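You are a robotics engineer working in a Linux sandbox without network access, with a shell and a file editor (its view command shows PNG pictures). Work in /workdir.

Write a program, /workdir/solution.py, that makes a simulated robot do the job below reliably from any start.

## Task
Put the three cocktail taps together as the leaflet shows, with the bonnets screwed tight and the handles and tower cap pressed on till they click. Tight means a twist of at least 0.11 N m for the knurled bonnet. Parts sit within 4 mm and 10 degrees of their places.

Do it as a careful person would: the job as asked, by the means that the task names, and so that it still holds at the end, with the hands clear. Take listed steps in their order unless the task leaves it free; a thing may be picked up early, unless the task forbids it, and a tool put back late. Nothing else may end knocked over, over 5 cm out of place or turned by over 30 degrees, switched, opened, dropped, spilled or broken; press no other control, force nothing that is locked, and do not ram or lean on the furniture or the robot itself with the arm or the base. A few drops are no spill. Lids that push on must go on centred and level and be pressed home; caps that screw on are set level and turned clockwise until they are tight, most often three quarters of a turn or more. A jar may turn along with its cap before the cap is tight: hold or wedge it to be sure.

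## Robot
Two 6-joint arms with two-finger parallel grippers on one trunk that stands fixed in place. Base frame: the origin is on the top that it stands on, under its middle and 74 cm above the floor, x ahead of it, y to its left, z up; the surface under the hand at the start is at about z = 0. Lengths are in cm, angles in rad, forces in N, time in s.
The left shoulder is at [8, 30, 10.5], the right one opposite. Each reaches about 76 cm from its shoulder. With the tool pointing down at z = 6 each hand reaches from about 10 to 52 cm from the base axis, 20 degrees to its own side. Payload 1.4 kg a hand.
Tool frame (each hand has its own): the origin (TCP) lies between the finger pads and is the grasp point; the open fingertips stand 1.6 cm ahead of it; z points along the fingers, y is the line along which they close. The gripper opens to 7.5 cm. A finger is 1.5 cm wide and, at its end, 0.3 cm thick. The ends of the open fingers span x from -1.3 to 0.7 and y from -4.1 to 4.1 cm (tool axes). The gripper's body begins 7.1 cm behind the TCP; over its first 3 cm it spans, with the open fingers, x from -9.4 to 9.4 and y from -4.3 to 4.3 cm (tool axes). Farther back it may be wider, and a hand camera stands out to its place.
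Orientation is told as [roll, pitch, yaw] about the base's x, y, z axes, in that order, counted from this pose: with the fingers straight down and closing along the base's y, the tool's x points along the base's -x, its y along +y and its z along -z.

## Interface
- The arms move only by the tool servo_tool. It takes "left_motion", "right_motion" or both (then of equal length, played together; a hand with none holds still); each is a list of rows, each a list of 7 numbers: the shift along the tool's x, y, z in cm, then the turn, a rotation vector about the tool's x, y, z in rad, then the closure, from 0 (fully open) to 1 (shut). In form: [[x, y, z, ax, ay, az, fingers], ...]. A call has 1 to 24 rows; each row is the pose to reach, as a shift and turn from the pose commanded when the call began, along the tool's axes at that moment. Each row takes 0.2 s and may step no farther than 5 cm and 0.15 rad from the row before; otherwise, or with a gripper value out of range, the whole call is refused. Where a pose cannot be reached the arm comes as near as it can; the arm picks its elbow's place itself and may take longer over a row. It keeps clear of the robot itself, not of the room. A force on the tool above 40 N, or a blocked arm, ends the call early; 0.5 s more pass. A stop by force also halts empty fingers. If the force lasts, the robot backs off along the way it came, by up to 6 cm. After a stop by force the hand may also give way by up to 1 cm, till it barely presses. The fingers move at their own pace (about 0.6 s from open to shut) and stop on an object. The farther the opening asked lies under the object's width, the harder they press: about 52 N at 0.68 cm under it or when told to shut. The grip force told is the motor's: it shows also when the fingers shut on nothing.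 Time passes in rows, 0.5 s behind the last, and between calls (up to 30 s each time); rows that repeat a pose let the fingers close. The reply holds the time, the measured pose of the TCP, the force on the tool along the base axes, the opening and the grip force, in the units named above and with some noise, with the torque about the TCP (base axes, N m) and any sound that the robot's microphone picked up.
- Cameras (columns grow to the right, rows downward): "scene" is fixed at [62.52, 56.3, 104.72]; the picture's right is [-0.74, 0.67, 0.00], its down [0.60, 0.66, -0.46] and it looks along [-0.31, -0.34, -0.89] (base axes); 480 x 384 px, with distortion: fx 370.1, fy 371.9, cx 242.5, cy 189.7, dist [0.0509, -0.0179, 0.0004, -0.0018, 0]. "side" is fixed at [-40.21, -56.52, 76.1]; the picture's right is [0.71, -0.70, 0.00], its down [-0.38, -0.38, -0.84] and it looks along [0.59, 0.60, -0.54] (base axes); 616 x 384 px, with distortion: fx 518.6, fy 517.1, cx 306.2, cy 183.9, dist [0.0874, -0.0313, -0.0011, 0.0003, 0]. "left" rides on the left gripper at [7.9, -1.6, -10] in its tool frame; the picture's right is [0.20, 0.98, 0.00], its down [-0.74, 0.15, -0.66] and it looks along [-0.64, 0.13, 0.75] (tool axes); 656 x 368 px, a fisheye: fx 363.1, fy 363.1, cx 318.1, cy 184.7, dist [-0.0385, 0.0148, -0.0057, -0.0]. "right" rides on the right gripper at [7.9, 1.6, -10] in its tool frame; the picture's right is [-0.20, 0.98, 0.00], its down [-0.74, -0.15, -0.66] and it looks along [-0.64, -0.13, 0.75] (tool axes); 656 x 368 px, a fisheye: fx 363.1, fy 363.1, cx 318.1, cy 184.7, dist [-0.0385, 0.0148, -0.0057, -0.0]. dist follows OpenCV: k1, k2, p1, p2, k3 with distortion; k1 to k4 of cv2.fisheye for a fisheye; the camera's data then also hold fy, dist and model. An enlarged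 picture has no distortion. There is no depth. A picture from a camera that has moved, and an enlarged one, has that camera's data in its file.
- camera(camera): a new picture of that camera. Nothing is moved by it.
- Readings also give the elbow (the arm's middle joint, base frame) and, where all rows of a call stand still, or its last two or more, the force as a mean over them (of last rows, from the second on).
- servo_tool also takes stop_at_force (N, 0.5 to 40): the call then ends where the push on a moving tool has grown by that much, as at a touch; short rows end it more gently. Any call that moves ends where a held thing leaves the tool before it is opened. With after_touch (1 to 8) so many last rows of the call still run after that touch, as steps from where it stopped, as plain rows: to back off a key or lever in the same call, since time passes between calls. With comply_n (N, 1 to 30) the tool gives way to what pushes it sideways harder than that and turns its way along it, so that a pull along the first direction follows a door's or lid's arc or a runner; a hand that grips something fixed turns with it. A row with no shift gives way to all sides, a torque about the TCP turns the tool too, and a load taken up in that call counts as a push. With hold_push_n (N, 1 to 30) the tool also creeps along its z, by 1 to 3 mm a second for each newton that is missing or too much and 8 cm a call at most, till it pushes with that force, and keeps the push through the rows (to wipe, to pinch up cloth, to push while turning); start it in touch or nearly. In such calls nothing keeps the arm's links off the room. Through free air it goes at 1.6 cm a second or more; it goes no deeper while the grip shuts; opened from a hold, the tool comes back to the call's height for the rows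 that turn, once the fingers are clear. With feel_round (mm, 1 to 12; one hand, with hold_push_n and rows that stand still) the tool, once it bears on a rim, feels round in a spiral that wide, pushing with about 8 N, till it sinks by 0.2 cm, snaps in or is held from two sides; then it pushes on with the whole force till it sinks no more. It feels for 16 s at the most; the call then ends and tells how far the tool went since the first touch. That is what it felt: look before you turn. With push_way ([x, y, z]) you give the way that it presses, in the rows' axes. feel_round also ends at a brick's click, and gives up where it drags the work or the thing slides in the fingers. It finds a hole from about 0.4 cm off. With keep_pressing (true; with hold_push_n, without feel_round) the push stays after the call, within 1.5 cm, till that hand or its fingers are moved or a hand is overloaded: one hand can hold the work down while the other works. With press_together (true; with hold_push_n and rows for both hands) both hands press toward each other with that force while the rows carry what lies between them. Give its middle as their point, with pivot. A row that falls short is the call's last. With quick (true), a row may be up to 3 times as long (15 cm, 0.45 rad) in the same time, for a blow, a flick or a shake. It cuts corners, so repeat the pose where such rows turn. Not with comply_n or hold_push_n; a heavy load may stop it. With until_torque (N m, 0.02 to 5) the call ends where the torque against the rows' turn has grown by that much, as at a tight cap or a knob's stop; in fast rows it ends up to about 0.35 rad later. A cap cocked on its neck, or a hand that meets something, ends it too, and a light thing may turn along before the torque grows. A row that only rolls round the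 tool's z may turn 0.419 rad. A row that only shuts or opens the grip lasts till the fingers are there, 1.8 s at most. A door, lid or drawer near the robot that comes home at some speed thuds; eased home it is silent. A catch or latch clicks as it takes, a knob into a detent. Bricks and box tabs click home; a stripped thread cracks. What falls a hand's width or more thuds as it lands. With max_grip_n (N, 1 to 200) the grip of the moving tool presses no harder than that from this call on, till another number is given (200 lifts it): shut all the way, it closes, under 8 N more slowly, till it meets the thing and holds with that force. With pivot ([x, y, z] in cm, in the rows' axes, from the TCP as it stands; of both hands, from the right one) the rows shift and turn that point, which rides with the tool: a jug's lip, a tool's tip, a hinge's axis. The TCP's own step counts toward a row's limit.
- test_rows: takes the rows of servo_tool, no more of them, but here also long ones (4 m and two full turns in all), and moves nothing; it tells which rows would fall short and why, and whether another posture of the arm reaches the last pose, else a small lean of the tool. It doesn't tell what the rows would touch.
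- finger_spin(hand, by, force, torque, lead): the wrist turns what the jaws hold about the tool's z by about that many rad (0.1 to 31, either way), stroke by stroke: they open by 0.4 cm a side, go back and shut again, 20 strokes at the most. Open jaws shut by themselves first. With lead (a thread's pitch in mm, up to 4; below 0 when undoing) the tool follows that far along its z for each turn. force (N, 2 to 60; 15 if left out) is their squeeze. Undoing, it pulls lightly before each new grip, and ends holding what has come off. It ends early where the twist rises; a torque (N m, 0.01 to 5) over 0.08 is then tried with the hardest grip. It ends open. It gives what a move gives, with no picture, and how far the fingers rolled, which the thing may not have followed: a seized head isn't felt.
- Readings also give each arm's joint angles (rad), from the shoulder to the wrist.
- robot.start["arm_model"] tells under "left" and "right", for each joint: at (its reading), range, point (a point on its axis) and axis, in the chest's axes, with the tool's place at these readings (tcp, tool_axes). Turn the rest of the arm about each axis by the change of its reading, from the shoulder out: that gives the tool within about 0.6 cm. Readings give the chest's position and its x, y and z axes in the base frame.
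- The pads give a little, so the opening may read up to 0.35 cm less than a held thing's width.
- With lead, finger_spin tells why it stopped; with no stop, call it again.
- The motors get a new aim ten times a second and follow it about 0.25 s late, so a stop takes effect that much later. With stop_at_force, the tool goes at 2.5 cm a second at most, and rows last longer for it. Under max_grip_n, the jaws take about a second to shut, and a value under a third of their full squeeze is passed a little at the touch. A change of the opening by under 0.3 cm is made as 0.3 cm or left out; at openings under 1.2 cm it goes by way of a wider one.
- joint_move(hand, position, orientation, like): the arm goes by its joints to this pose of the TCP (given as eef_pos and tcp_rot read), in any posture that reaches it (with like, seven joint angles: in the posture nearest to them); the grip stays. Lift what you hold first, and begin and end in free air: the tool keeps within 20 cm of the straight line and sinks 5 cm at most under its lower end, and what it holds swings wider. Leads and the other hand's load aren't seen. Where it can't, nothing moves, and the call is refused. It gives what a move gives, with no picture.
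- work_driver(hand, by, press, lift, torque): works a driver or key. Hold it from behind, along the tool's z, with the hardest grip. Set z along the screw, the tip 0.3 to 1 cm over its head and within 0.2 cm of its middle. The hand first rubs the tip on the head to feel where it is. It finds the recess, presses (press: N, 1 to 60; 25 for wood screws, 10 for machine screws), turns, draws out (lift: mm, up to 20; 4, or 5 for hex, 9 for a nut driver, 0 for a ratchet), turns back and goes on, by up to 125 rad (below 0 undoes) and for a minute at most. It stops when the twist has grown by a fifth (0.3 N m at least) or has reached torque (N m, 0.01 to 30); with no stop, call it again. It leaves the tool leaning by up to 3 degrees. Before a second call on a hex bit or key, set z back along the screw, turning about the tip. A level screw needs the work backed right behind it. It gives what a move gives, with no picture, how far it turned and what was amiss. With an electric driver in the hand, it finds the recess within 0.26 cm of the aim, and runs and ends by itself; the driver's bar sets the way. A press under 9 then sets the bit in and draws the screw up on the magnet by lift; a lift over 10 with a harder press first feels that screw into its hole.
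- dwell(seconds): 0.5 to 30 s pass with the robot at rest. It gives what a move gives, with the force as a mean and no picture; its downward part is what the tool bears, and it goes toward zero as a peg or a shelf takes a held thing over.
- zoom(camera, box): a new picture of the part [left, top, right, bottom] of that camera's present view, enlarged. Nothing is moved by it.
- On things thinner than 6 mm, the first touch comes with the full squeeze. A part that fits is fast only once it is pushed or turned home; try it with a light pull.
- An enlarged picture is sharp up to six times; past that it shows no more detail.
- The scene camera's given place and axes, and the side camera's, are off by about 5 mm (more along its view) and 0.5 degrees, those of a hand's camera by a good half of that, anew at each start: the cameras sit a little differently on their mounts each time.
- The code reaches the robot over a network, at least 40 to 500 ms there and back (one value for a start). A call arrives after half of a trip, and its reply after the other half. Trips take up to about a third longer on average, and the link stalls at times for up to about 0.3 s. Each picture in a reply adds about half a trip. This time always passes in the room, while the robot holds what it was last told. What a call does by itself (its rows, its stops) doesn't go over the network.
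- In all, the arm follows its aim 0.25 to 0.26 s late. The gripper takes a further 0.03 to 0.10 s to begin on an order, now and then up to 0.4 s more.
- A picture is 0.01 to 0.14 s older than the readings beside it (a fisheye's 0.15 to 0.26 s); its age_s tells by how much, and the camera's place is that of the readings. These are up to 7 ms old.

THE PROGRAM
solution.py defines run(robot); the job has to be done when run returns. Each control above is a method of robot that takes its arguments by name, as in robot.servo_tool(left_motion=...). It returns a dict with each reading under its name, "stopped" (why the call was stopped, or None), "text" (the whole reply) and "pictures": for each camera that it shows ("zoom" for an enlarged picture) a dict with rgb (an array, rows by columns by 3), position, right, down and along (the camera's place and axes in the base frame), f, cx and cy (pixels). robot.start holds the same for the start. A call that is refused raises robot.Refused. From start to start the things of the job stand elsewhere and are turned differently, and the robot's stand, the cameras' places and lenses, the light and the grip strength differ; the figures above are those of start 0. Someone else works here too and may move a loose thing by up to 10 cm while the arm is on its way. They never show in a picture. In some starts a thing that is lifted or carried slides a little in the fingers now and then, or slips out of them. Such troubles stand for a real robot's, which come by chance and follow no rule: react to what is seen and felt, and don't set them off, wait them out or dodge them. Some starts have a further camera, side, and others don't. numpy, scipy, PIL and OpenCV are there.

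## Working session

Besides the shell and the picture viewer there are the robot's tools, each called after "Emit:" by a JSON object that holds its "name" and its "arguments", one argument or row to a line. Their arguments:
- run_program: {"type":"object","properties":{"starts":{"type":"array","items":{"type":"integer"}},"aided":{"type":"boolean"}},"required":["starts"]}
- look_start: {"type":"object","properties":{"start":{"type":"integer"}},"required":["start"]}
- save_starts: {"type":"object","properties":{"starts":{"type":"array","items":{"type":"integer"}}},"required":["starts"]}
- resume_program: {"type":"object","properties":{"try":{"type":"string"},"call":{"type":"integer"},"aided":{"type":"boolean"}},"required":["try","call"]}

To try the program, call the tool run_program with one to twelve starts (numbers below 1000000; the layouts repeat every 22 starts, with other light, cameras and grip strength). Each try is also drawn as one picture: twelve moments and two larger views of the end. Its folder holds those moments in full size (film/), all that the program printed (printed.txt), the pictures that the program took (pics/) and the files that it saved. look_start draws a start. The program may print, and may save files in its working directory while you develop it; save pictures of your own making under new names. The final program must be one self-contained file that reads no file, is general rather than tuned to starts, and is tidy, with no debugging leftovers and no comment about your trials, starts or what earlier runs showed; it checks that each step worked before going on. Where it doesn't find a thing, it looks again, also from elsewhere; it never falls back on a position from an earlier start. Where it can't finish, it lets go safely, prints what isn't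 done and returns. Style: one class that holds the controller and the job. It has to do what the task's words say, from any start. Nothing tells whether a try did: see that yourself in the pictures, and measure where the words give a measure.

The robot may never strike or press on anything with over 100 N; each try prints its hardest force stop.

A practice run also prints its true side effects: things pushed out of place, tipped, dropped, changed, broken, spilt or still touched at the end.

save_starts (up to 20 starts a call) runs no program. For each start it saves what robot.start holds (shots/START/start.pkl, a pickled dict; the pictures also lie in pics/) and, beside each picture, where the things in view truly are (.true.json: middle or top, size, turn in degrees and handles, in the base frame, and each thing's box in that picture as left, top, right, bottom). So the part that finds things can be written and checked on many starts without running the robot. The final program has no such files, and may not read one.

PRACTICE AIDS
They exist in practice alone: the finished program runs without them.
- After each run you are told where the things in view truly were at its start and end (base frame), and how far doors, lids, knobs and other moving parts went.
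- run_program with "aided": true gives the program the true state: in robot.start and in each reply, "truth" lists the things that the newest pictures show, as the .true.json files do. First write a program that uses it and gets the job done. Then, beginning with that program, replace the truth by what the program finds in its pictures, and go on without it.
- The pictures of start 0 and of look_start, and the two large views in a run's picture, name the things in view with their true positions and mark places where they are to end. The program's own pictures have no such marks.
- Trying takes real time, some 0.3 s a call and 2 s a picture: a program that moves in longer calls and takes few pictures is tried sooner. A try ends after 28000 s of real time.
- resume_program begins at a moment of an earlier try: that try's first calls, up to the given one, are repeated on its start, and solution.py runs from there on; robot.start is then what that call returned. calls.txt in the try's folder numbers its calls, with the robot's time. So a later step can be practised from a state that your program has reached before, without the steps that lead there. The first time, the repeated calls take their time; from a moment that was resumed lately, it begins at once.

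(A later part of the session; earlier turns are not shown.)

```bash
cd /workdir; cat src/c_shapes.py src/d_motion.py
```

```text
# ---------------------------------------------------------------- the things

def fingers(width):
    """The gripper's fingers in the tool frame."""
    tip, corner = ($t0x, 0, $t0z), ($b0x, 0, $b0z)
    back = [($a0x, $a0y, $a0z), ($a1x, $a1y, $a1z), ($a2x, $a2y, $a2z)]
    slant = [($b1x, $b1y, $b1z), ($b2x, $b2y, $b2z)]
    pieces = ([tip, corner, *back[:2], slant[0], (0.45, 0, -0.7), (-0.6, 0.15, 1.5), (-2.4, 0.05, -0.6)],
              [*back[1:], slant[1], (0.45, 0, -0.7), (-2.4, 0.05, -0.6), (0.4, 0.4, -6), (0.4, 2.4, -6),
               (-7, 0.6, -6), (-7, 2.3, -6)])
    finger = shape(solids=[ConvexHull(p).equations * [1, 1, 1, -1] for p in pieces],
                   lines=[(tip, corner), (tip, back[0]), back[:2], back[1:], slant])
    hand = joined(*[(np.diag([1, k, 1, 1]) @ shift(y=width / 2), finger) for k in (1, -1)])
    hand.solids.append(block((-9.7, -6.3, -12), (1.1, 6.3, -6.0)))
    return hand


FINGERTIPS = edges(fingers(0), Z, 0.15)[0]
TAPS = (7.8, 0.0, -7.8)
NECK_X, NECK_Z, SLOT_X, SLOT_Z, COLUMN_Z, SEAT_X, PLATE_Z = $fx, 19.4, $sx, $sz, $colz, $seatx, 0.6
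BADGES, FLAT, ROUND = ("red", "orange", "green"), ("tray", "grate"), ("cap", "lever", "bush", "bonnet", "handle")
RACK_ROW = (7.0, 0.0, -7.0)


def tower_shape():
    top = [(-4.8, y, 18.5) for y in (-9.8, -5.5, -2.5, 2.5, 5.5, 9.8)]
    sides = [(x, y, 16.6) for x in (-6.6, -3.0) for y in (-10, -5, -3, 3, 5, 10)]
    column = [(2.6 * np.cos(a), 2.6 * np.sin(a), z) for a in np.arange(6) * 60 * DEG for z in (4, 10)]
    body = shape(
        solids=[cone($cr, 0, $cr, COLUMN_Z, 20), block((-3.2, -1.6, 15), (-1, 1.6, 18.4))],
        lines=frame(SEAT_X - $seata, SEAT_X + $seata, -$seatb, $seatb, $seatz),
        rings=[ring(Z * COLUMN_Z, $cr), ring(Z * COLUMN_Z, $cri), ring(Z * $footz, $fr)]
        + [ring((x, y, PLATE_Z), 0.48) for x in ($wx0, $wx1) for y in ($wy, -$wy)],
        cones=[(Z * 2, Z * 19.9, $cr, $cr)],
        paint=[("brass", p) for p in top + sides + column]
        + [("dark", (x, y, PLATE_Z)) for x in (-15, -9, 1) for y in (-10, -5, 5, 10)])
    tap = shape(
        solids=[block((SLOT_X - $sw, -$sl, 18), (SLOT_X + $sw, $sl, SLOT_Z)),
                rod((NECK_X, 0, 16.5), (NECK_X, 0, NECK_Z), $fro, 12), rod((-6.5, 0, 16.4), (-11.4, 0, 16.4), 1.2),
                rod((-6.5, 0, 16.4), (-7.7, 0, 16.4), 1.6), rod((-11.2, 0, 16.4), (-12.5, 0, 15.3), 0.9, 6),
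                rod((-12.6, 0, 15.6), (-13.07, 0, 12.3), 0.55, 8)],
        lines=frame(SLOT_X - $hw, SLOT_X + $hw, -$hl, $hl, SLOT_Z)
        + frame(SLOT_X - $sw, SLOT_X + $sw, -$sl, $sl, SLOT_Z),
        rings=[ring((NECK_X, 0, NECK_Z), r) for r in ($fro, $fri)],
        cones=[((NECK_X, 0, 17.7), (NECK_X, 0, NECK_Z - 0.1), $fro, $fro),
               (($sp0x, 0, 14.4), ($sp1x, 0, 12.6), $sp0r, $sp0r)])
    bar = rounded(($bx0, -$by, $bz0), ($bx1, $by, $bz1), $br)
    plate = rounded(($px0, -$py, $pz0), ($px1, $py, PLATE_Z), $pr)
    return joined(*[(np.eye(4), s) for s in (body, bar, plate)], *[(shift(y=y), tap) for y in TAPS])


def badge_shape(colour):
    disc = lathe([(0, -$dt), ($dr, -$dt), ($dr, $dt), (0, $dt)],
                 [(colour, (x, y, z)) for x, y in ((1.5, 0), (-1.5, 0), (1.2, 1.2), (-1.2, -1.2)) for z in (0.4, -0.4)])
    tab = shape(solids=[block((-0.25, -$tabw, 0), (0.25, $tabw, 1.7))],
                lines=[((x, y, 0.2), (x, y, 1.6)) for x in (-0.25, 0.25) for y in (-$tabw, $tabw)]
                + frame(-$tabt, $tabt, -$tabb, $tabb, $tabz))
    return joined((shift(z=$dz) @ turn(1, np.pi / 2), disc), (np.eye(4), tab))


def rack_shape():
    board = shape(solids=[block((-$rx0, -$ry, 0), ($rx1, $ry, 1.4))],
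                  lines=frame(-$rx0, $rx1, -$ry, $ry, 1.4) + frame(-$rx2, $rx3, -$ry2, $ry2, 0),
                  paint=[("wood", (x, y, 1.4)) for x in (-6, -2.7, 2.7, 6) for y in (-9.5, -3.5, 3.5, 9.5)])
    holder = shape(solids=[block((-0.75, -1.45, 1.4), (0.75, 1.45, $holdz))])
    return joined((np.eye(4), board), *[(shift(y=y), holder) for y in RACK_ROW])


def tray_shape():
    a, b, h = $traya, $trayb, 2.2
    walls = [block((-a, -b, 0), (a, b, 0.15))] + [block((x, -b, 0), (x + 0.15, b, h)) for x in (a - 0.15, -a)] \
        + [block((-a, y, 0), (a, y + 0.15, h)) for y in (b - 0.15, -b)]

    def sides(a, b, z):
        return [((x, 0.6 - b, z), (x, b - 0.6, z)) for x in (a, -a)] + [((0.6 - a, y, z), (a - 0.6, y, z)) for y in (b, -b)]

    return shape(solids=walls, lines=sides($rima, $rimb, h) + sides(a, b, $trayl),
                 soft=frame(-$trayc, $trayc, -$trayd, $trayd, 0.15))


def grate_shape():
    a, b, h = $ga, $gb, $gh
    bars = shape(solids=[block((-a, -b, 0.8), (a, b, h))]
                 + [block((x - 0.2, -b, 0), (x + 0.2, b, h)) for x in (a - 0.2, 0.2 - a)],
                 lines=frame(-a, a, -b, b, h) + [((x, -b, 0), (x, b, 0)) for x in (a, -a)]
                 + [((-3.5, y + d, h), (3.5, y + d, h)) for y in np.linspace(-$gs, $gs, 18) for d in ($gw, -$gw)],
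                 paint=[("dark", (x, y, h)) for x in (-3, 0, 3) for y in np.linspace(-10.5, 10.5, 8)])
    tab = rounded((-$gta, -$gtb, h), ($gta, $gtb, $gtz), 0.1)
    return joined((np.eye(4), bars), (shift(y=$gty), tab), (shift(y=-$gty), tab))


def leaflet_shape():
    corners = [(0, -21, 0.3), (0, 21, 0.3), (14.85, 21, 26), (14.85, -21, 26)]
    return shape(solids=[ConvexHull(corners + [(17, 21, 0), (17, -21, 0)]).equations * [1, 1, 1, -1]],
                 lines=zip(corners, corners[1:] + corners[:1]),
                 paint=[("white", (14.85 * k, y, 0.4 + 25.7 * k)) for k in (0.03, 0.5, 0.97) for y in (-20, -9, 9, 20)])


SHAPES = {
    "leaflet": leaflet_shape(),
    "tower": tower_shape(), "rack": rack_shape(), "tray": tray_shape(), "grate": grate_shape(),
    **{colour: badge_shape(colour) for colour in BADGES},
    "cap": lathe([(0, 0), ($c0r, 0), ($c0r, $c0z), ($c1r, $c0z), ($c1r, $c1z), ($c2r, $c2z), (0.5, $c3z), (0, $c3z)],
                 [("brass", (x, y, 2.7)) for x in (-1.2, 1.2) for y in (-1.2, 1.2)]),
    "lever": lathe([(0, 0), ($l0r, 0), ($l1r, $l1z), ($l1r, $l2z), ($l2r, $l3z), ($l2r, $l4z), ($l3r, 4.6), (0, 4.6)]),
    "bush": lathe([(0, 0), ($ur, 0), ($ur3, $uz), ($ur2, $uH), ($uh, $uH), ($uh, 0.9)],
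                  [("white", (x, y, 1.0)) for x in (-0.5, 0.5) for y in (-0.5, 0.5)]),
    "bonnet": lathe([(0, 0), ($nr, 0), ($nr, $nz), ($nr2, 2.2), ($nh, 2.2), ($nh, 2.0)], [("dark", Z * 2.2)]),
    "handle": lathe([(0, 0), ($h0r, 0), ($h0r, $h0z), ($h1r, $h0z), ($h2r, $h2z), ($h3r, $h3z), ($h4r, $h4z),
                     ($h5r, $h5z), (0.3, 8.2), (0, 8.2)]),
}
SHAPES["stocked rack"] = joined((np.eye(4), SHAPES["rack"]), *[
    (shift(x, y, 1.4), altered(SHAPES[kind], paint=[])) for y in RACK_ROW
    for x, kind in ((0, "red"), (5.2, "handle"))])
HULLS = {kind: hull(s, 1.5) for kind, s in SHAPES.items()}
BOUNDS = {kind: np.percentile(hull(s, 0.2), (0, 100), axis=0) + [[-0.5], [0.5]] for kind, s in SHAPES.items()}
# How a thing may lie once it has fallen, and how high the tops are on which it may land.
RESTS = {kind: [toppled(SHAPES[kind], a * DEG) for a in angles] for kind, angles in {
    "tray": (0,), "grate": (0,), "cap": (0, 90, 180), "bonnet": (0, 90, 180), "bush": (0, 90), "lever": (0, 94.4),
    "handle": (0, 86.6), **dict.fromkeys(BADGES, (0, 90, -90))}.items()}
TOPS = {"tower": PLATE_Z, "rack": 1.4, "tray": 0.15, "grate": 1.5}
# What a fit has to reach to count: the share of its edges found, its colours, and the share of it that shows.
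PROOF = {"leaflet": (0.72, 0.4, 0.5), "stocked rack": (0.68, 0.35, 0.55), "grate": (0.7, 0, 0.45),
         "tray": (0.66, 0, 0.6), "cap": (0.65, 0.5, 0.45), "bush": (0.6, 0.5, 0.7), "bonnet": (0.52, 0, 0.75),
         "lever": (0.5, 0, 0.5), "handle": (0.6, 0, 0.5), **dict.fromkeys(BADGES, (0.55, 0.3, 0.5))}
# The things on the table, the most striking first, and the score from which a place is worth a closer look.
LIKELY = {"leaflet": 0.5, "stocked rack": 0.38, "grate": 0.42, "tray": 0.42, "cap": 0.42, "bush": 0.55, "bonnet": 0.25}
RANK = {kind: i for i, kind in enumerate(LIKELY)}
TABLE = np.array([[-38.0, -52.0], [32.0, 58.0]])       # the top about the tower; walls stand behind and to the left
SPOTS = np.mgrid[TABLE[0, 0]:TABLE[1, 0] + 1:2, TABLE[0, 1]:TABLE[1, 1] + 1:2, 0:1][..., 0].transpose(1, 2, 0)


def thing_at(kind, pose):
    return Record(kind=kind, pose=pose, lost=pose is None, fell=False, placed=False, done=False)


def is_round(kind, pose):
    """Whether a thing at a pose is the same however it is turned on the table."""
    return kind in ROUND and abs(pose[2, 2]) > 0.7


def alike(kind, pose):
    """The poses at which a thing lies as it does at the given one."""
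    count = 36 if kind in ROUND else 2 if kind in FLAT else 1
    return pose @ turn(2, np.arange(count) * 2 * np.pi / count)


def covers(thing, points):
    """Which points lie within the outline of a thing, seen from above."""
    back = inv(levelled(thing.pose, 0))
    outer, local = apply(back @ thing.pose, HULLS[thing.kind])[:, :2], apply(back, points)[:, :2]
    return ((local > outer.min(0) - 0.5) & (local < outer.max(0) + 0.5)).all(1)


def propped(kind, flat, out, slope):
    """The pose of a flat thing with the side that lies toward out raised."""
    half = BOUNDS[kind][1] - 0.5
    return flat @ twist(np.r_[-out * half, np.cross(out, Z) * slope]) @ shift(*out * half)


def holds(spot, width, tilts, best, yaws=(0,), bite=0.1, floor=0.12, margin=2.2, cost=0.0, out=0 * X):
    """Ways to hold a thing, with the fingers reaching past a spot on it by bite, but no lower than floor.
    out leads away from the thing where it is held by a wall."""
    ways = []
    for tilt, yaw in product(tilts, yaws):
        pose = shift(*spot) @ pointing(tilt, yaw) @ shift(-np.clip(tilt / 100, -0.3, 0.15), 0, bite - 1.6)
        lowest = apply(pose, [(0.6, 0, 1.6), (-0.65, 0, 1.5), (-1.3, 0, 0.7)])[:, 2].min()
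        ways.append(Record(pose=shift(z=max(floor - lowest, 0)) @ pose, width=width, opening=min(width + margin, 7.5),
                           cost=cost + 0.03 * abs(tilt - best), out=out))
    return ways


def both_sides(ways):
    return ways + [altered(hold, pose=turn(2, np.pi) @ hold.pose, out=-hold.out) for hold in ways]


def faces(spots, normal, thickness):
    """Where a wall, and its like at the other side of a thing, can be pushed: (spot, way)."""
    return [(np.multiply(spot, (k, k, 1)) - way * thickness / 2, way)
            for spot in spots for k in (1, -1) for way in (normal, -normal)]


def part(holds, squeeze, depth, lift, aside=0.0, faces=(), click=False):
    """depth: how far it goes in. lift: how far it is raised to be carried. aside: how far beside its place
    it is set down, to be pushed there."""
    return Record(holds=holds, squeeze=squeeze, depth=depth, lift=lift, aside=aside, faces=faces, click=click)


GYRATION = 7.0      # how far from their middle the friction of the tray and the grate acts
LOW, STEEP = range(-30, 50, 10), (-20, -10, 0, 10, *range(20, 55, 5), 60, 70)
PARTS = {
    "tray": part(both_sides(holds((0, 11.87, 0), 0.35, LOW, 10, (0, 180), floor=0.95, cost=0.5, out=Y)
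                            + [hold for y in (0, -8, 8) for hold in holds(
                                (4.37, y, 0), 0.35, LOW, 10, (90, -90), floor=0.95, cost=abs(y) / 5, out=X)]),
                 200, 0.63, 3.0, 3.7,
                 faces([(4.35, y, 1.15) for y in (0, -3, 3, -9, 9)], X, 0.3) + faces([(0, 11.85, 1.15)], Y, 0.3)),
    "grate": part(both_sides(holds((0, 11, 1.85), 1.05, LOW, 15, (0, 180), floor=1.7, out=Y)), 200, 1.8, 3.0, 4.0,
                  faces([(0, 11, 2.1)], Y, 1.04) + faces([(0, 11, 2.1)], X, 2.4)),
    "cap": part(holds(0.9 * Z, 5.4, STEEP, 20), 60, 0.95, 3.0, click=True),
    "lever": part(holds(2.5 * Z, 0.8, range(15, 80, 5), 25), 40, 1.6, 3.6),
    "bush": part(holds(0.38 * Z, 1.9, STEEP, 25), 25, 3.0, 4.4),
    "bonnet": part(holds(0.5 * Z, 2.9, STEEP, 25), 40, 3.3, 4.9),
    "handle": part(holds(5.4 * Z, 2.36, range(25, 75, 5), 35, bite=0.5), 60, 1.5, 4.0, click=True),
    **dict.fromkeys(BADGES, part(holds(3.8 * Z, 0.62, range(25, 75, 5), 35, (90, -90))
                                 + holds(4.0 * Z, 5.0, range(25, 95, 5), 35, (0, 180), 0.7, margin=1.3)
                                 + [hold for tilt in (70, 80, 90) for hold in holds(
                                     4.0 * Z, 5.0, [tilt], 35, (0, 180), (tilt - 80) / 70, cost=1)], 40, 1.4, 3.6))}

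# The leaflet's steps, each a list of parts with their places.
TAP_PARTS = {"lever": 17.8, "bush": 19.4, "bonnet": 19.1, "handle": 20.9}
THREAD = 0.5        # how far a bonnet sinks as it is screwed down
STROKE_STEP = 7.5 * DEG
STEPS = [[("tray", shift(SEAT_X, 0, PLATE_Z))], [("grate", shift(SEAT_X, 0, 1.0))], [("cap", shift(z=19.0))],
         [(colour, shift(SLOT_X, y, 18.6)) for colour, y in zip(BADGES, TAPS)]] \
    + [[(kind, shift(NECK_X, y, z)) for y in taps] for taps in (TAPS[:1], TAPS[1:]) for kind, z in TAP_PARTS.items()]


class Setback(Exception):
    """A step did not go as planned and has to be tried anew."""


class TapAssembly:
    """The controller of the two arms and the job."""

    def __init__(self, robot):
        self.robot = robot
        self.reply = robot.start
        self.random = np.random.default_rng(0)
        self.sounds = []
        self.stand = np.eye(4)      # the robot's base frame in the world
        self.cameras = [Record(name=name, lens=picture)
                        for name, picture in robot.start["pictures"].items() if name not in SIDE]
        self.things = []
        self.piece = None           # the thing that is being mounted
        self.room = []
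        self.unseen = []            # where things may stand that are not found yet
        self.arms = []
        for hand in SIDE:
            arm = Record(name=hand, lens=robot.start["pictures"][hand], width=7.5, squeeze=None, held=None,
                         flaws=USUAL_FLAWS, sights=[], drift=np.eye(4), barred=[])
            arm.read = read_pose(robot.start, hand)
            arm.eye = inv(self.footing(arm) @ arm.read) @ make_view(arm.lens).pose      # the camera in the tool frame
            self.arms.append(arm)

    # ------------------------------------------------------------ where the arms truly are

    @staticmethod
    def footing(arm):
        return shift(6, 30 * SIDE[arm.name])

    def foot(self, arm, flaws):
        return arm.drift @ self.stand @ self.footing(arm) @ twist(flaws[:6])

    @staticmethod
    def bend(q, flaws):
        """How far the joints truly stand from their readings: offsets, and sag under the links' weight."""
        return np.r_[0, flaws[6:11]] + gravity_torques(q) @ (np.eye(4, 6, 1) * flaws[11:, None])

    def frames(self, arm, q, flaws=None):
        flaws = arm.flaws if flaws is None else flaws
        foot = self.foot(arm, flaws)
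        return [foot @ F for F in chain(q + self.bend(q, flaws))]

    @staticmethod
    def joints(arm):
        return solve_joints(arm.read)

    @staticmethod
    def within_limits(q):
        return ((q > LIMITS[0] - 0.005) & (q < LIMITS[1] + 0.005)).all()

    def tool(self, arm):
        return self.frames(arm, self.joints(arm))[6]

    def joints_for(self, arm, poses):
        """The readings at which the tool truly stands at these poses."""
        true = q = solve_joints(inv(self.foot(arm, arm.flaws)) @ poses)
        for _ in range(2):
            q = true - self.bend(q, arm.flaws)
        return q

    def learn(self, arm, view, seen, truly, doubt):
        """Refits the arm's flaws, given that a thing that truly stands at a pose, within doubt, was seen."""
        cover = inv(seen.info + np.diag([0.01] * 3 + [1.0] * 3)) + np.diag(np.square(doubt))
        arm.sights.append((view.joints, inv(self.frames(arm, view.joints)[6]) @ seen.pose, inv(truly),
                           inv(np.linalg.cholesky(cover))))
        q, in_tool, back, weight = (np.array(v) for v in zip(*arm.sights))

        def misfit(flaws):
            off = weight @ untwist(back @ self.frames(arm, q, flaws)[6] @ in_tool)[..., None]
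            return np.r_[off.ravel(), (flaws - USUAL_FLAWS) / FLAW_SPREAD]

        arm.flaws = least_squares(misfit, arm.flaws, x_scale=FLAW_SPREAD, loss="soft_l1", f_scale=2, max_nfev=20).x

    # ------------------------------------------------------------ keeping clear

    def balls(self, arm, q, width, load=None):
        """Middles (posture, ball, xyz) and radii of the balls that make up an arm and its load."""
        F = self.frames(arm, q)
        groups = [(6, hand_balls(arm.name, width))] + [(i, np.array(b)) for i, b in LINK_BALLS.items()]
        if load is not None:
            points = HULLS[load.kind]
            cell = max(np.ptp(points, axis=0).max() / 12, 0.7)
            points = apply(load.grip, points[np.unique(np.round(points / cell), axis=0, return_index=True)[1]])
            groups.append((6, np.c_[points, np.full(len(points), 0.1)]))
        middles = [b[:, :3] @ np.swapaxes(F[i][:, :3, :3], 1, 2) + F[i][:, None, :3, 3] for i, b in groups]
        return np.concatenate(middles, 1), np.concatenate([b[:, 3] for _, b in groups])

    def clearance(self, arm, q, width, load=None, but=(), finesse=1.0, alone=False):
        """The least gap between the arm and anything else in each posture, joint limits included.
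        The fingers' gap counts finesse times."""
        wrist = SHOULDER[0] + np.sin(q[:, 1:4].cumsum(1)) @ [UPPER_ARM, FOREARM, WRIST]
        gap = np.nan_to_num(np.minimum(150 * np.minimum(q - LIMITS[0], LIMITS[1] - q).min(1), wrist - 4), nan=-9.0)
        for barred in arm.barred:
            gap = np.minimum(gap, norm((q - barred) * LEVERS, axis=1) - 3)
        ok = gap > 0
        if not ok.any():
            return gap
        middles, radii = self.balls(arm, q[ok], width, load)
        far = middles[..., 2].copy()
        for S in self.room + self.unseen:
            far = np.minimum(far, (middles @ S[:, :3].T - S[:, 3]).max(2))
        for thing in self.things:
            if thing.lost or thing is arm.held or any(thing is b for b in but):
                continue
            local = apply(inv(thing.pose), middles)
            lo, hi = BOUNDS[thing.kind]
            near = np.maximum(lo - local, local - hi).max(2) < radii + 3
            if near.any():
                far[near] = np.minimum(far[near], distance(local[near], SHAPES[thing.kind].solids))
        for other in self.arms:
            if other is not arm and not alone:
                their, sizes = self.balls(other, self.joints(other)[None], other.width, other.held)
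                near = np.maximum(their[0].min(0) - middles, middles - their[0].max(0)).max(2) < 12
                far[near] = np.minimum(far[near], (cdist(middles[near], their[0]) - sizes - 2).min(1, initial=99))
        far -= radii
        far[:, :FINGER_BALLS] *= finesse
        upper = np.flatnonzero(radii == LINK_BALLS[1][0][3])
        hand = middles[:, FINGER_BALLS:upper[0], None] - middles[:, None, upper]
        own = (norm(hand, axis=3) - radii[FINGER_BALLS:upper[0], None] - radii[upper]).min((1, 2))
        gap[ok] = np.minimum(np.minimum(gap[ok], far.min(1)), own)
        return gap

    def route(self, arm, start, goal):
        """Postures between which the arm goes freely from start to goal."""
        ends = np.array([start, goal])
        if not self.within_limits(goal):
            raise Setback("a pose is out of the %s arm's reach" % arm.name)
        slack = self.clearance(arm, ends, arm.width, arm.held) - 0.15

        def blocked(q):
            away = norm((q[:, None] - ends) * LEVERS, axis=2)
            return self.clearance(arm, q, arm.width, arm.held) < np.minimum((slack + 0.12 * away).min(1), 2.2)

        def free(path):
            q = spaced(path, 1.5)
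            return not (blocked(q[::5]).any() or blocked(q).any())

        def grow(tree, target):
            branch = min(tree, key=lambda branch: norm((branch[-1] - target) * LEVERS))
            q = spaced([branch[-1], target], 1.5)
            stops = np.flatnonzero(blocked(q))
            tree.append(branch + [q[max(stops[0] - 2, 0)] if len(stops) else target])
            return not len(stops)

        def effort(path):
            """The length of a way; where it raises or tips a load, it counts more."""
            q = spaced(path, 4)
            toll = np.ones(len(q))
            if arm.held:
                load = self.frames(arm, q)[6] @ arm.held.grip
                toll += np.maximum(load[:, 2, 3] - load[[0, -1], 2, 3].max() - 3, 0) / 4 \
                    + 3 * norm(load[:, :3, 2] - load[-1, :3, 2], axis=1)
            return norm(np.diff(q, axis=0) * LEVERS, axis=1) @ (toll[1:] + toll[:-1])

        if free(ends):
            return ends
        vias = self.scatter(arm, ends)
        near = vias[:400][~blocked(vias[:400])]
        path = next(filter(free, sorted((np.array([start, via, goal]) for via in near), key=effort)[:100]), None)
        trees = [[start]], [[goal]]
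        for n, via in enumerate(vias[150:] if path is None else ()):
            ours, theirs = trees[n % 2], trees[1 - n % 2]
            grow(ours, np.clip(via, *LIMITS))
            if grow(theirs, ours[-1][-1]):
                path = np.array(trees[0][-1] + trees[1][-1][-2::-1])
                break
        if path is None:
            raise Setback("no free way for the %s arm" % arm.name)
        least = effort(path)
        for _ in range(min(40 * len(path) - 80, 300)):         # takes out detours, of all joints or of some
            q = spaced(path, 5)
            i, j = np.sort(self.random.choice(len(q), 2, replace=False))
            some = self.random.random(6) < self.random.choice((0.3, 1))
            part = np.where(some, np.linspace(q[i], q[j], j + 1 - i), q[i:j + 1])
            if len(near) and self.random.random() < 0.4:
                part = np.array([q[i], self.random.choice(near), q[j]])
            other = np.vstack([q[:i], part, q[j + 1:]])
            if effort(other) < 0.98 * least and free(part):
                path, least = other, effort(other)
        return path

    def scatter(self, arm, ends, count=2000):
        """Postures ever more widely about the way between two. At first, a load is only shifted and turned level."""
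        share, noise = self.random.random((count, 1)), self.random.normal(size=(count, 6))
        noise *= np.minimum(np.linspace(0.1, 4, count), 0.8)[:, None]
        vias = ends[0] + share * (ends[1] - ends[0]) + noise
        if arm.held:
            A, B = self.frames(arm, ends)[6] @ arm.held.grip
            way = line(A, B)
            way = way[(share[:, 0] * len(way)).astype(int)]
            loads = turn(2, 1.5 * noise[:, 3]) @ way
            loads[:, :3, 3] = way[:, :3, 3] + noise[:, :3] * [14, 14, 6] + 3 * Z
            level = self.joints_for(arm, loads @ inv(arm.held.grip))
            ok = np.isfinite(level).all(1) & (np.arange(count) < count / 2)
            vias[ok] = level[ok]
        return vias

    # ------------------------------------------------------------ moving

    def call(self, name, **arguments):
        try:
            reply = getattr(self.robot, name)(**arguments)
        except self.robot.Refused as refusal:
            raise Setback("the robot refused a call: %s" % refusal) from None
        if "t" in reply:
            self.reply = reply
            for arm in self.arms:
                arm.read = read_pose(reply, arm.name)
        self.sounds += [line for line in reply["text"].splitlines() if line.startswith("heard")]
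        return reply

    def play(self, arm, poses, **options):
        """Sends poses in the arm's own frame as rows. Gives why the arm stopped short, if it did."""
        closure = 1 - (arm.width if arm.squeeze is None else arm.squeeze) / 7.5
        aim = arm.read
        poses = [P for A, B in zip([aim, *poses], poses) for P in line(A, B, 4.5, 0.145)[1:]]
        for i in range(0, len(poses), 24):
            rows = [[*map(float, untwist(inv(aim) @ P)), float(closure)] for P in poses[i:i + 24]]
            reply = self.call("servo_tool", **{arm.name + "_motion": rows}, **options)
            aim = poses[i:i + 24][-1]
            stop = reply["stopped"] or next((k for k in reply if "out of reach" in k), None)
            if arm.held and self.reply[arm.name + "_width"] < arm.held.hold.width / 2:
                thing, arm.held = arm.held, None
                thing.pose, thing.lost, thing.fell = self.tool(arm) @ thing.grip, True, True
                raise Setback("the %s slipped out of the fingers" % thing.kind)
            if stop:
                return stop
        return None

    def travel(self, arm, goal):
        """Goes to a posture by a free way."""
        self.swing(arm, self.route(arm, self.joints(arm), goal))

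    def swing(self, arm, path):
        q = spaced(path, 0.3)
        poses = chain(q)[6]
        steps = untwist(inv(poses[:-1]) @ poses[1:])
        way = np.r_[0, np.maximum(norm(steps[:, :3], axis=1) / 3.0, norm(steps[:, 3:], axis=1) / 0.11).cumsum()]
        marks = np.linspace(0, way[-1], 2 + int(way[-1]))[1:]
        rows = list(poses[np.searchsorted(way, marks - 1e-9)])
        stop = self.play(arm, rows + rows[-1:] * 2)
        if stop:
            ahead = norm((q - self.joints(arm)) * LEVERS, axis=1).argmin() + 12
            arm.barred.append(q[min(ahead, len(q) - 1)])
            raise Setback("the %s arm stopped on its way: %s" % (arm.name, stop))

    def slide(self, arm, goal, step=1.0, rest=2, **options):
        """Moves the tool straight to a pose in the world. Gives why it stopped short, if it did."""
        q = self.joints_for(arm, goal)
        if not self.within_limits(q):
            raise Setback("a pose is out of the %s arm's reach" % arm.name)
        rows = list(line(arm.read, chain(q)[6], step, 0.06)[1:])
        return self.play(arm, rows + rows[-1:] * rest, **options)

    def open_to(self, arm, width):
        if arm.squeeze is not None or abs(width - arm.width) > 0.05:
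            arm.width, arm.squeeze = width, None
            self.play(arm, [arm.read] * 2)
```

```bash
cd /workdir; cat src/e_look.py src/e_more.py
```

```text
    # ------------------------------------------------------------ looking

    def zoom(self, camera, middle, reach):
        size = np.array(camera.lens["rgb"].shape[1::-1])
        middle = np.clip(np.array([camera.lens["cx"], camera.lens["cy"]]) + middle, 30, size - 30)
        box = np.r_[np.maximum(middle - reach, 0), np.minimum(middle + reach, size)]
        view = make_view(self.call("zoom", camera=camera.name, box=[float(v) for v in box])["pictures"]["zoom"])
        view.camera = camera
        return view

    def snap(self, arm, point, half):
        """An enlarged picture by the arm's camera that takes in half a width about a point in the world."""
        x, y, z = apply(inv(self.tool(arm) @ arm.eye), point)
        f, r = arm.lens["f"], np.hypot(x, y)
        angle = np.arctan2(r, z)
        angle *= 1 + sum(k * angle ** (2 * i + 2) for i, k in enumerate(arm.lens["dist"]))
        view = self.zoom(arm, f * angle * np.array([x, y]) / r, max(45, f * np.arctan2(half, np.hypot(r, z))))
        view.pose, view.joints = self.tool(arm) @ arm.eye, self.joints(arm)
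        return view

    def look(self, camera, point, half, but=()):
        """The same by any camera, with all that may hide something in the picture."""
        if camera.name in SIDE:
            view = self.snap(camera, point, half)
        else:
            x, y, z = apply(inv(camera.pose), point)
            scale = camera.lens["f"] / z
            view = self.zoom(camera, np.array([x, y]) * scale, max(35, half * scale))
            view.pose = camera.pose
        view.screens = self.solids(but)
        for arm in self.arms:
            F = self.frames(arm, self.joints(arm))
            ends = [F[i][:3, 3] for i in range(5)] + [apply(F[6], (-4.35, 0, -7))]
            view.screens += [rod(a, b, 3.8, 6) for a, b in zip(ends, ends[1:3 if arm is camera else None])]
            view.screens += moved(F[6], fingers(self.reply[arm.name + "_width"]).solids)
        return view

    def pose_of(self, thing):
        return next((self.tool(arm) @ thing.grip for arm in self.arms if arm.held is thing), thing.pose)

    def viewpoints(self, arm, point, near, far, gap=2.5, count=4000, alone=False):
        """Free postures in which the arm's camera has a point before it, and where the camera then is."""
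        tilt, yaw, roll, u, v, depth = self.random.uniform((-25, 0, -25, -0.25, -0.35, near),
                                                           (65, 360, 25, 0.25, 0.05, far), (count, 6)).T
        rays = np.c_[u, v, np.ones(count)]
        poses = pointing(tilt, yaw) @ turn(0, roll * DEG)
        in_tool = apply(arm.eye, rays * (depth / norm(rays, axis=1))[:, None])
        poses[:, :3, 3] = point - (poses[:, :3, :3] @ in_tool[..., None])[..., 0]
        q = self.joints_for(arm, poses)
        ok = self.clearance(arm, q, 7.5, arm.held, alone=alone) > gap
        return q[ok], poses[ok] @ arm.eye

    def parking(self, arm):
        return np.array([0.35 * SIDE[arm.name], -0.55, 1.55, 1.55, 0.0, 0.0])

    def use(self, arm):
        """Takes the other arm out of the way."""
        for other in self.arms:
            if other is not arm and np.abs(self.joints(other) - self.parking(other)).max() > 0.1:
                self.travel(other, self.parking(other))
                other.drift = np.eye(4)

    def find_tower(self):
        """Sets the world frame on the tower, as the room's cameras show it."""
        views, tower = [self.zoom(camera, 0, 999) for camera in self.cameras], SHAPES["tower"]
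        poses = [shift(x, y) @ turn(2, a * DEG) for x in (25, 55) for y in (-30, 0, 30) for a in range(0, 360, 12)]
        close = [search(tower, [M @ turn(2, a * DEG) for a in range(-9, 10, 3)], views, square(2.5, 0.5), 0.5)[0]
                 for _, M, _ in search(tower, poses, views, square(15, 1.5), 1.5, 4, 6)]
        M = max(close, key=lambda found: found[0])[1]
        seen = [fit(tower, M, [view], [1, 1, 0.7, 0.01, 0.01, 0.03], (3, 2, 1, 0.8)) for view in views]
        if max(s.match for s in seen) < 0.5:
            raise Setback("the tower was not found")
        self.stand = inv(levelled(max(seen, key=lambda s: s.match).pose, 0))
        for camera, view, s in zip(self.cameras, views, seen):
            camera.pose = (inv(s.pose) if s.match > 0.5 else self.stand) @ view.pose
        self.things = [thing_at("tower", np.eye(4))]
        self.room = [np.array([[-1.0, 0, 0, -TABLE[1][0]]]), np.array([[0, -1.0, 0, -TABLE[1][1]]])] \
            + moved(self.stand, [cone(4.5, 0, 4.5, 12), cone(3, 0, 3, 120)]
                    + [S for y in (30, -30) for S in moved(shift(6, y), [cone(5.5, 0, 5.5, 6), cone(5.5, 6, 6.8, 9), cone(6.8, 9, 6.8, 15)])])

    def gauge_camera(self, arm):
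        """Finds how the camera sits on its mount, from its own fingers."""
        for _ in range(3):
            view = self.snap(arm, apply(self.tool(arm), (0, 0, -0.8)), 7)
            view.pose = arm.eye
            seen = fit(fingers(self.reply[arm.name + "_width"]), np.eye(4), [view], [0.3] * 3 + [0.005] * 3,
                       (16, 10, 6, 3, 1.5, 0.8), arm.eye)
            if seen.match > 0.7:
                arm.eye = inv(seen.pose) @ arm.eye
                return
            self.swing(arm, [self.joints(arm), self.joints(arm) - [0, 0, 0, 0.15, 0, 0]])
        raise Setback("the %s hand's camera does not show its fingers" % arm.name)

    def sight_tower(self, arm):
        """Takes a picture of the whole tower and learns the arm's flaws from it."""
        tower, pivot = SHAPES["tower"], shift(-7, 0, 10)
        view = self.look(arm, pivot[:3, 3], 22, self.things[:1])
        ray = pivot[:3, 3] - view.pose[:3, 3]
        ray /= norm(ray)
        across = np.cross(ray, Z) / norm(np.cross(ray, Z))
        offsets = square(6, 0.6) @ [across, np.cross(ray, across), ray]
        starts = []
        for roll, depth in product((-6, -3, 0, 3, 6), (-1.5, 0, 1.5)):
            M = pivot @ twist(np.r_[depth * ray, roll * DEG * ray]) @ inv(pivot)
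            table = scores(tower, M, [view], offsets, 0.6)
            starts.append((table.max(), shift(*offsets[table.argmax()]) @ M))
        starts.sort(key=lambda s: -s[0])
        seen = max((fit(tower, M, [view], [2] * 3 + [0.1] * 3, (8, 5, 3, 2, 1.2, 0.8), pivot) for _, M in starts[:4]),
                   key=lambda s: s.match)
        if seen.match > 0.72:
            seen.pose = seen.pose @ pivot
            self.learn(arm, view, seen, pivot, [0.05] * 3 + [0.002] * 3)
        return seen.match > 0.72

    def gauge_arm(self, arm):
        """Looks at the tower from postures that differ much, to learn where the hand truly is."""
        self.use(arm)
        q, eyes = self.viewpoints(arm, (-7, 0, 11), 24, 42, gap=4.5)
        q = q[eyes[:, 2, 3] > 22]
        far = 200 - norm((q - self.joints(arm)) * LEVERS, axis=1)
        for n in range(min(8, len(q))):
            goal = q[far.argmax()]
            self.travel(arm, goal)
            self.sight_tower(arm)
            if len(arm.sights) >= 4:
                return
            far = np.minimum(far if n else np.inf, norm((q - goal) * [1, 1, 1, 1, 1, 0.5], axis=1))
        if len(arm.sights) < 2:
            raise Setback("the %s hand's camera does not find the tower" % arm.name)

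    # ------------------------------------------------------------ finding the loose things

    def solids(self, but=()):
        return [S for thing in self.things if not thing.lost and not any(thing is b for b in but)
                for S in moved(self.pose_of(thing), SHAPES[thing.kind].solids)]

    def occupied(self, points, things):
        """Which points lie within the outline of a thing or of the robot's stand, seen from above."""
        return np.any([distance(points * [1, 1, 0] + 0.3 * Z, self.room) < 0]
                      + [covers(thing, points) for thing in things if not thing.lost], 0)

    def floors(self, points, thing):
        """How high a missing thing would lie at each of the points; NaN where it cannot be, or be told from another."""
        heights = np.where(self.occupied(points, []), np.nan, 0)
        for other in self.things:
            if not other.lost and other.pose[2, 3] < 10 and RANK.get(other.kind, 0) <= RANK.get(thing.kind, 99):
                top = other.pose[2, 3] + TOPS.get(other.kind, np.nan) if thing.fell else np.nan
                heights = np.maximum(heights, np.where(covers(other, points), top, 0))
        return np.zeros(len(points)) if thing.fell and thing.kind in FLAT else heights.round(1)

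    def inspect(self, camera, thing, reach, aim=None, known=False):
        """Looks closely at a thing. Gives its pose, if it shows within reach of where it should be."""
        lo, hi = BOUNDS[thing.kind]
        middle = shift(*apply(thing.pose, (lo + hi) / 2))
        view = self.look(camera, middle[:3, 3] if aim is None else aim, norm(hi - lo) / 2 + reach, [thing])
        yaws = (0,) if is_round(thing.kind, thing.pose) else (0, -4, 4)
        poses = [middle @ turn(2, a * DEG) @ inv(middle) @ thing.pose for a in yaws]
        lean = 0.04 if thing.fell else 0.01
        if thing.fell and thing.kind in FLAT and not known:
            poses += [propped(thing.kind, pose, out, rise / abs(out @ (hi - lo)))
                      for pose in poses for out in (X, -X, Y, -Y) for rise in (1, 2, 3)]
        seen = track(SHAPES[thing.kind], poses, view, reach, [1, 1, 0.3, lean, lean, 0.1 if len(yaws) > 1 else 1e-4],
                     inv(thing.pose) @ middle, level=True)
        match, paint, share = PROOF[thing.kind]
        seen.sure = seen.match > match - 0.05 and seen.share > 0.2 if known \
            else seen.match > match and seen.paint >= paint and seen.share > share
        seen.view = view
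        return seen

    def scan(self, view, thing, count):
        """The likeliest poses in a view of a missing thing."""
        kind, spots, found = thing.kind, SPOTS.reshape(-1, 3), []
        size = np.ptp(BOUNDS[kind], axis=0)[:2].max()
        step = np.clip(size / 16, 0.3, 1.5)
        half = step * round(min(20, 0.2 * view.pose[2, 3] / step))
        floors = self.floors(spots, thing)
        floors[~shows(view, spots + np.outer(np.nan_to_num(floors) + 1, Z))] = np.nan
        for floor, rest in product(np.unique(floors[floors > -1]), RESTS[kind] if thing.fell else [np.eye(4)]):
            mask = np.pad((floors == floor).reshape(SPOTS.shape[:2]), 1)
            yaws = range(-32, 33, 8) if kind == "leaflet" else (0,) if is_round(kind, rest) \
                else range(0, 171 if kind in FLAT else 353, 8)
            poses = [shift(*tile + floor * Z) @ turn(2, a * DEG) @ rest for a in yaws
                     for tile in np.unique(np.round(spots[floors == floor] / (2 * half)), axis=0) * 2 * half]

            def allowed(places):
                return mask[tuple(np.clip((places[:, :2] - TABLE[0]) / 2 + 1.5, 0, np.add(SPOTS.shape[:2], 1))
                                  .astype(int).T)]

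            found += search(SHAPES[kind], poses, [altered(view, screens=[])], square(half, step), step, count,
                            max(2, size / 4), allowed)
        found.sort(key=lambda place: -place[0])
        return [M for score, M, _ in found[:count] if score > (0.2 if thing.fell else LIKELY[kind])]

    def outlooks(self, cameras, near, radius, count):
        """Views of the table about a point, each of where earlier ones showed least."""
        spots = SPOTS[::2, ::2].reshape(-1, 3) + Z
        spots = spots[~self.occupied(spots, self.things)]
        need = np.exp(-np.square(norm(spots[:, :2] - near[:2], axis=1) / radius))
        around = np.exp(-np.square(cdist(spots, spots) / 12))
        for n in range(count):
            middle = spots[(around @ need).argmax()]
            for camera in cameras(middle):
                view = self.look(camera, middle, min(radius, 22))
                need[shows(view, spots)] *= 0.3
                yield view
            need[norm(spots - middle, axis=1) < 9] *= 0.5

    def overhead(self, point):
        """Brings the camera of a free hand high over a point. Gives its arm, if one gets there."""
        options = []
        for arm in self.arms:
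            if arm.held is None:
                q, eyes = self.viewpoints(arm, point, 26, 45, alone=True)
                options += [(eye[2] / norm(eye - point) - norm((p - self.joints(arm)) * LEVERS) / 400, arm, p)
                            for p, eye in zip(q, eyes[:, :3, 3]) if not hidden(point[None], eye, self.solids())[0]]
        if not options:
            return []
        _, arm, q = max(options, key=lambda option: option[0])
        self.go_and_look(arm, q)
        return [arm]

    def go_and_look(self, arm, q):
        self.use(arm)
        arm.drift = np.eye(4)
        self.travel(arm, q)
        self.open_to(arm, 7.5)

    def missing(self, kinds):
        return [thing for thing in self.things if thing.lost and thing.kind in kinds]

    def search_views(self, views, kinds=LIKELY):
        """Goes through views till no thing of these kinds is missing."""
        while self.missing(kinds) and (view := next(views, None)):
            for kind in kinds:
                wanted = self.missing([kind])
                for M in self.scan(view, wanted[-1], len(wanted) + 2) if wanted else ():
                    if wanted and self.floors(M[None, :3, 3], wanted[-1])[0] > -1:
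                        seen = self.inspect(view.camera, altered(wanted[-1], pose=M),
                                            5 if kind in FLAT or kind not in PARTS else 1)
                        if seen.sure and (not wanted[-1].fell or self.confirm(wanted[-1], seen)):
                            self.note(wanted.pop(), seen)
                        elif seen.sure:
                            break

    def confirm(self, thing, seen):
        """Whether a fallen thing shows at the same place from elsewhere, and is not the rim of the tray's seat."""
        off = inv(STEPS[0][0][1]) @ seen.pose
        if thing.kind == "tray" and norm(off[:2, 3]) < 2.5 and abs(off[0, 0]) > 0.99:
            return False
        found = altered(thing, pose=seen.pose)
        again = self.inspect(self.face(found, seen.view.pose[:3, 3]), found, 0.8)
        near = norm((again.pose - seen.pose) @ np.r_[BOUNDS[thing.kind].mean(0), 1]) < (2 if thing.kind in FLAT else 1.2)
        seen.pose = again.pose
        return again.sure and near

    def note(self, thing, seen):
        thing.pose, thing.lost = seen.pose if thing.fell else levelled(seen.pose, 0), False
        for other in self.things:
            if RANK.get(other.kind, 0) > RANK.get(thing.kind, 99) and not (other.lost or other.done or thing.fell):
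                other.lost = covers(thing, other.pose[None, :3, 3])[0]
        if thing.kind == "stocked rack":
            thing.kind = "rack"
            holders = [shift(0, y, 1.4) for y in RACK_ROW]
            colours = max(permutations(BADGES), key=lambda order: sum(
                painted(SHAPES[colour], seen.pose @ at, seen.view)[0] for colour, at in zip(order, holders)))
            for colour, at in zip(colours, holders):
                self.things += [thing_at(kind, thing.pose @ at @ shift(x, 0, z))
                                for kind, x, z in ((colour, 0, 0), ("handle", 5.2, 0), ("lever", -5.2, -0.9))]

    def survey(self):
        """Finds all things, and meanwhile learns where the hands truly are."""
        self.things += [thing_at(kind, None) for kind in (*LIKELY, "bush", "bush", "bonnet", "bonnet")]
        middle = np.array([-10.0, 0, 0])
        self.search_views((self.look(camera, middle, 99) for camera in self.cameras), list(LIKELY)[:4])
        self.search_views(self.outlooks(lambda point: self.cameras, middle, 40, 5))
        self.unseen = [block((-99, -99, 0), (99, 99, 10)), block((9, -99, 0), (99, 99, 28))][:1 + len(self.missing(["leaflet"]))]
        for arm in self.arms:
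            self.gauge_camera(arm)
            self.gauge_arm(arm)
        self.search_views(self.outlooks(self.overhead, middle, 40, 24))
        self.unseen = self.unseen[1:] if self.missing(["leaflet"]) else []

    def find_again(self, thing):
        """Looks for a thing that is not where it was: there again, near there, then all over the table."""
        near = np.array([-10.0, 0, 0]) if thing.pose is None else thing.pose[:3, 3] * [1, 1, 0]
        self.unseen.append(block((-99, -99, 0), (99, 99, 9)))
        if thing.pose is not None and not thing.fell:
            seen = self.inspect(self.face(thing), thing, 1, None, True)
            if seen.sure:
                thing.pose, thing.lost = seen.pose, False
        for cameras, radius, count in ((self.overhead, 14, 4), (lambda point: self.cameras, 14, 2),
                                       (self.overhead, 40, 14), (lambda point: self.cameras, 40, 5)):
            thing.fell |= thing.kind not in LIKELY and thing.lost
            self.search_views(self.outlooks(cameras, near, radius, count), [thing.kind])
        self.unseen.pop()
        if thing.lost:
            thing.fell = True
            raise Setback("the %s was not found" % thing.kind)
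```

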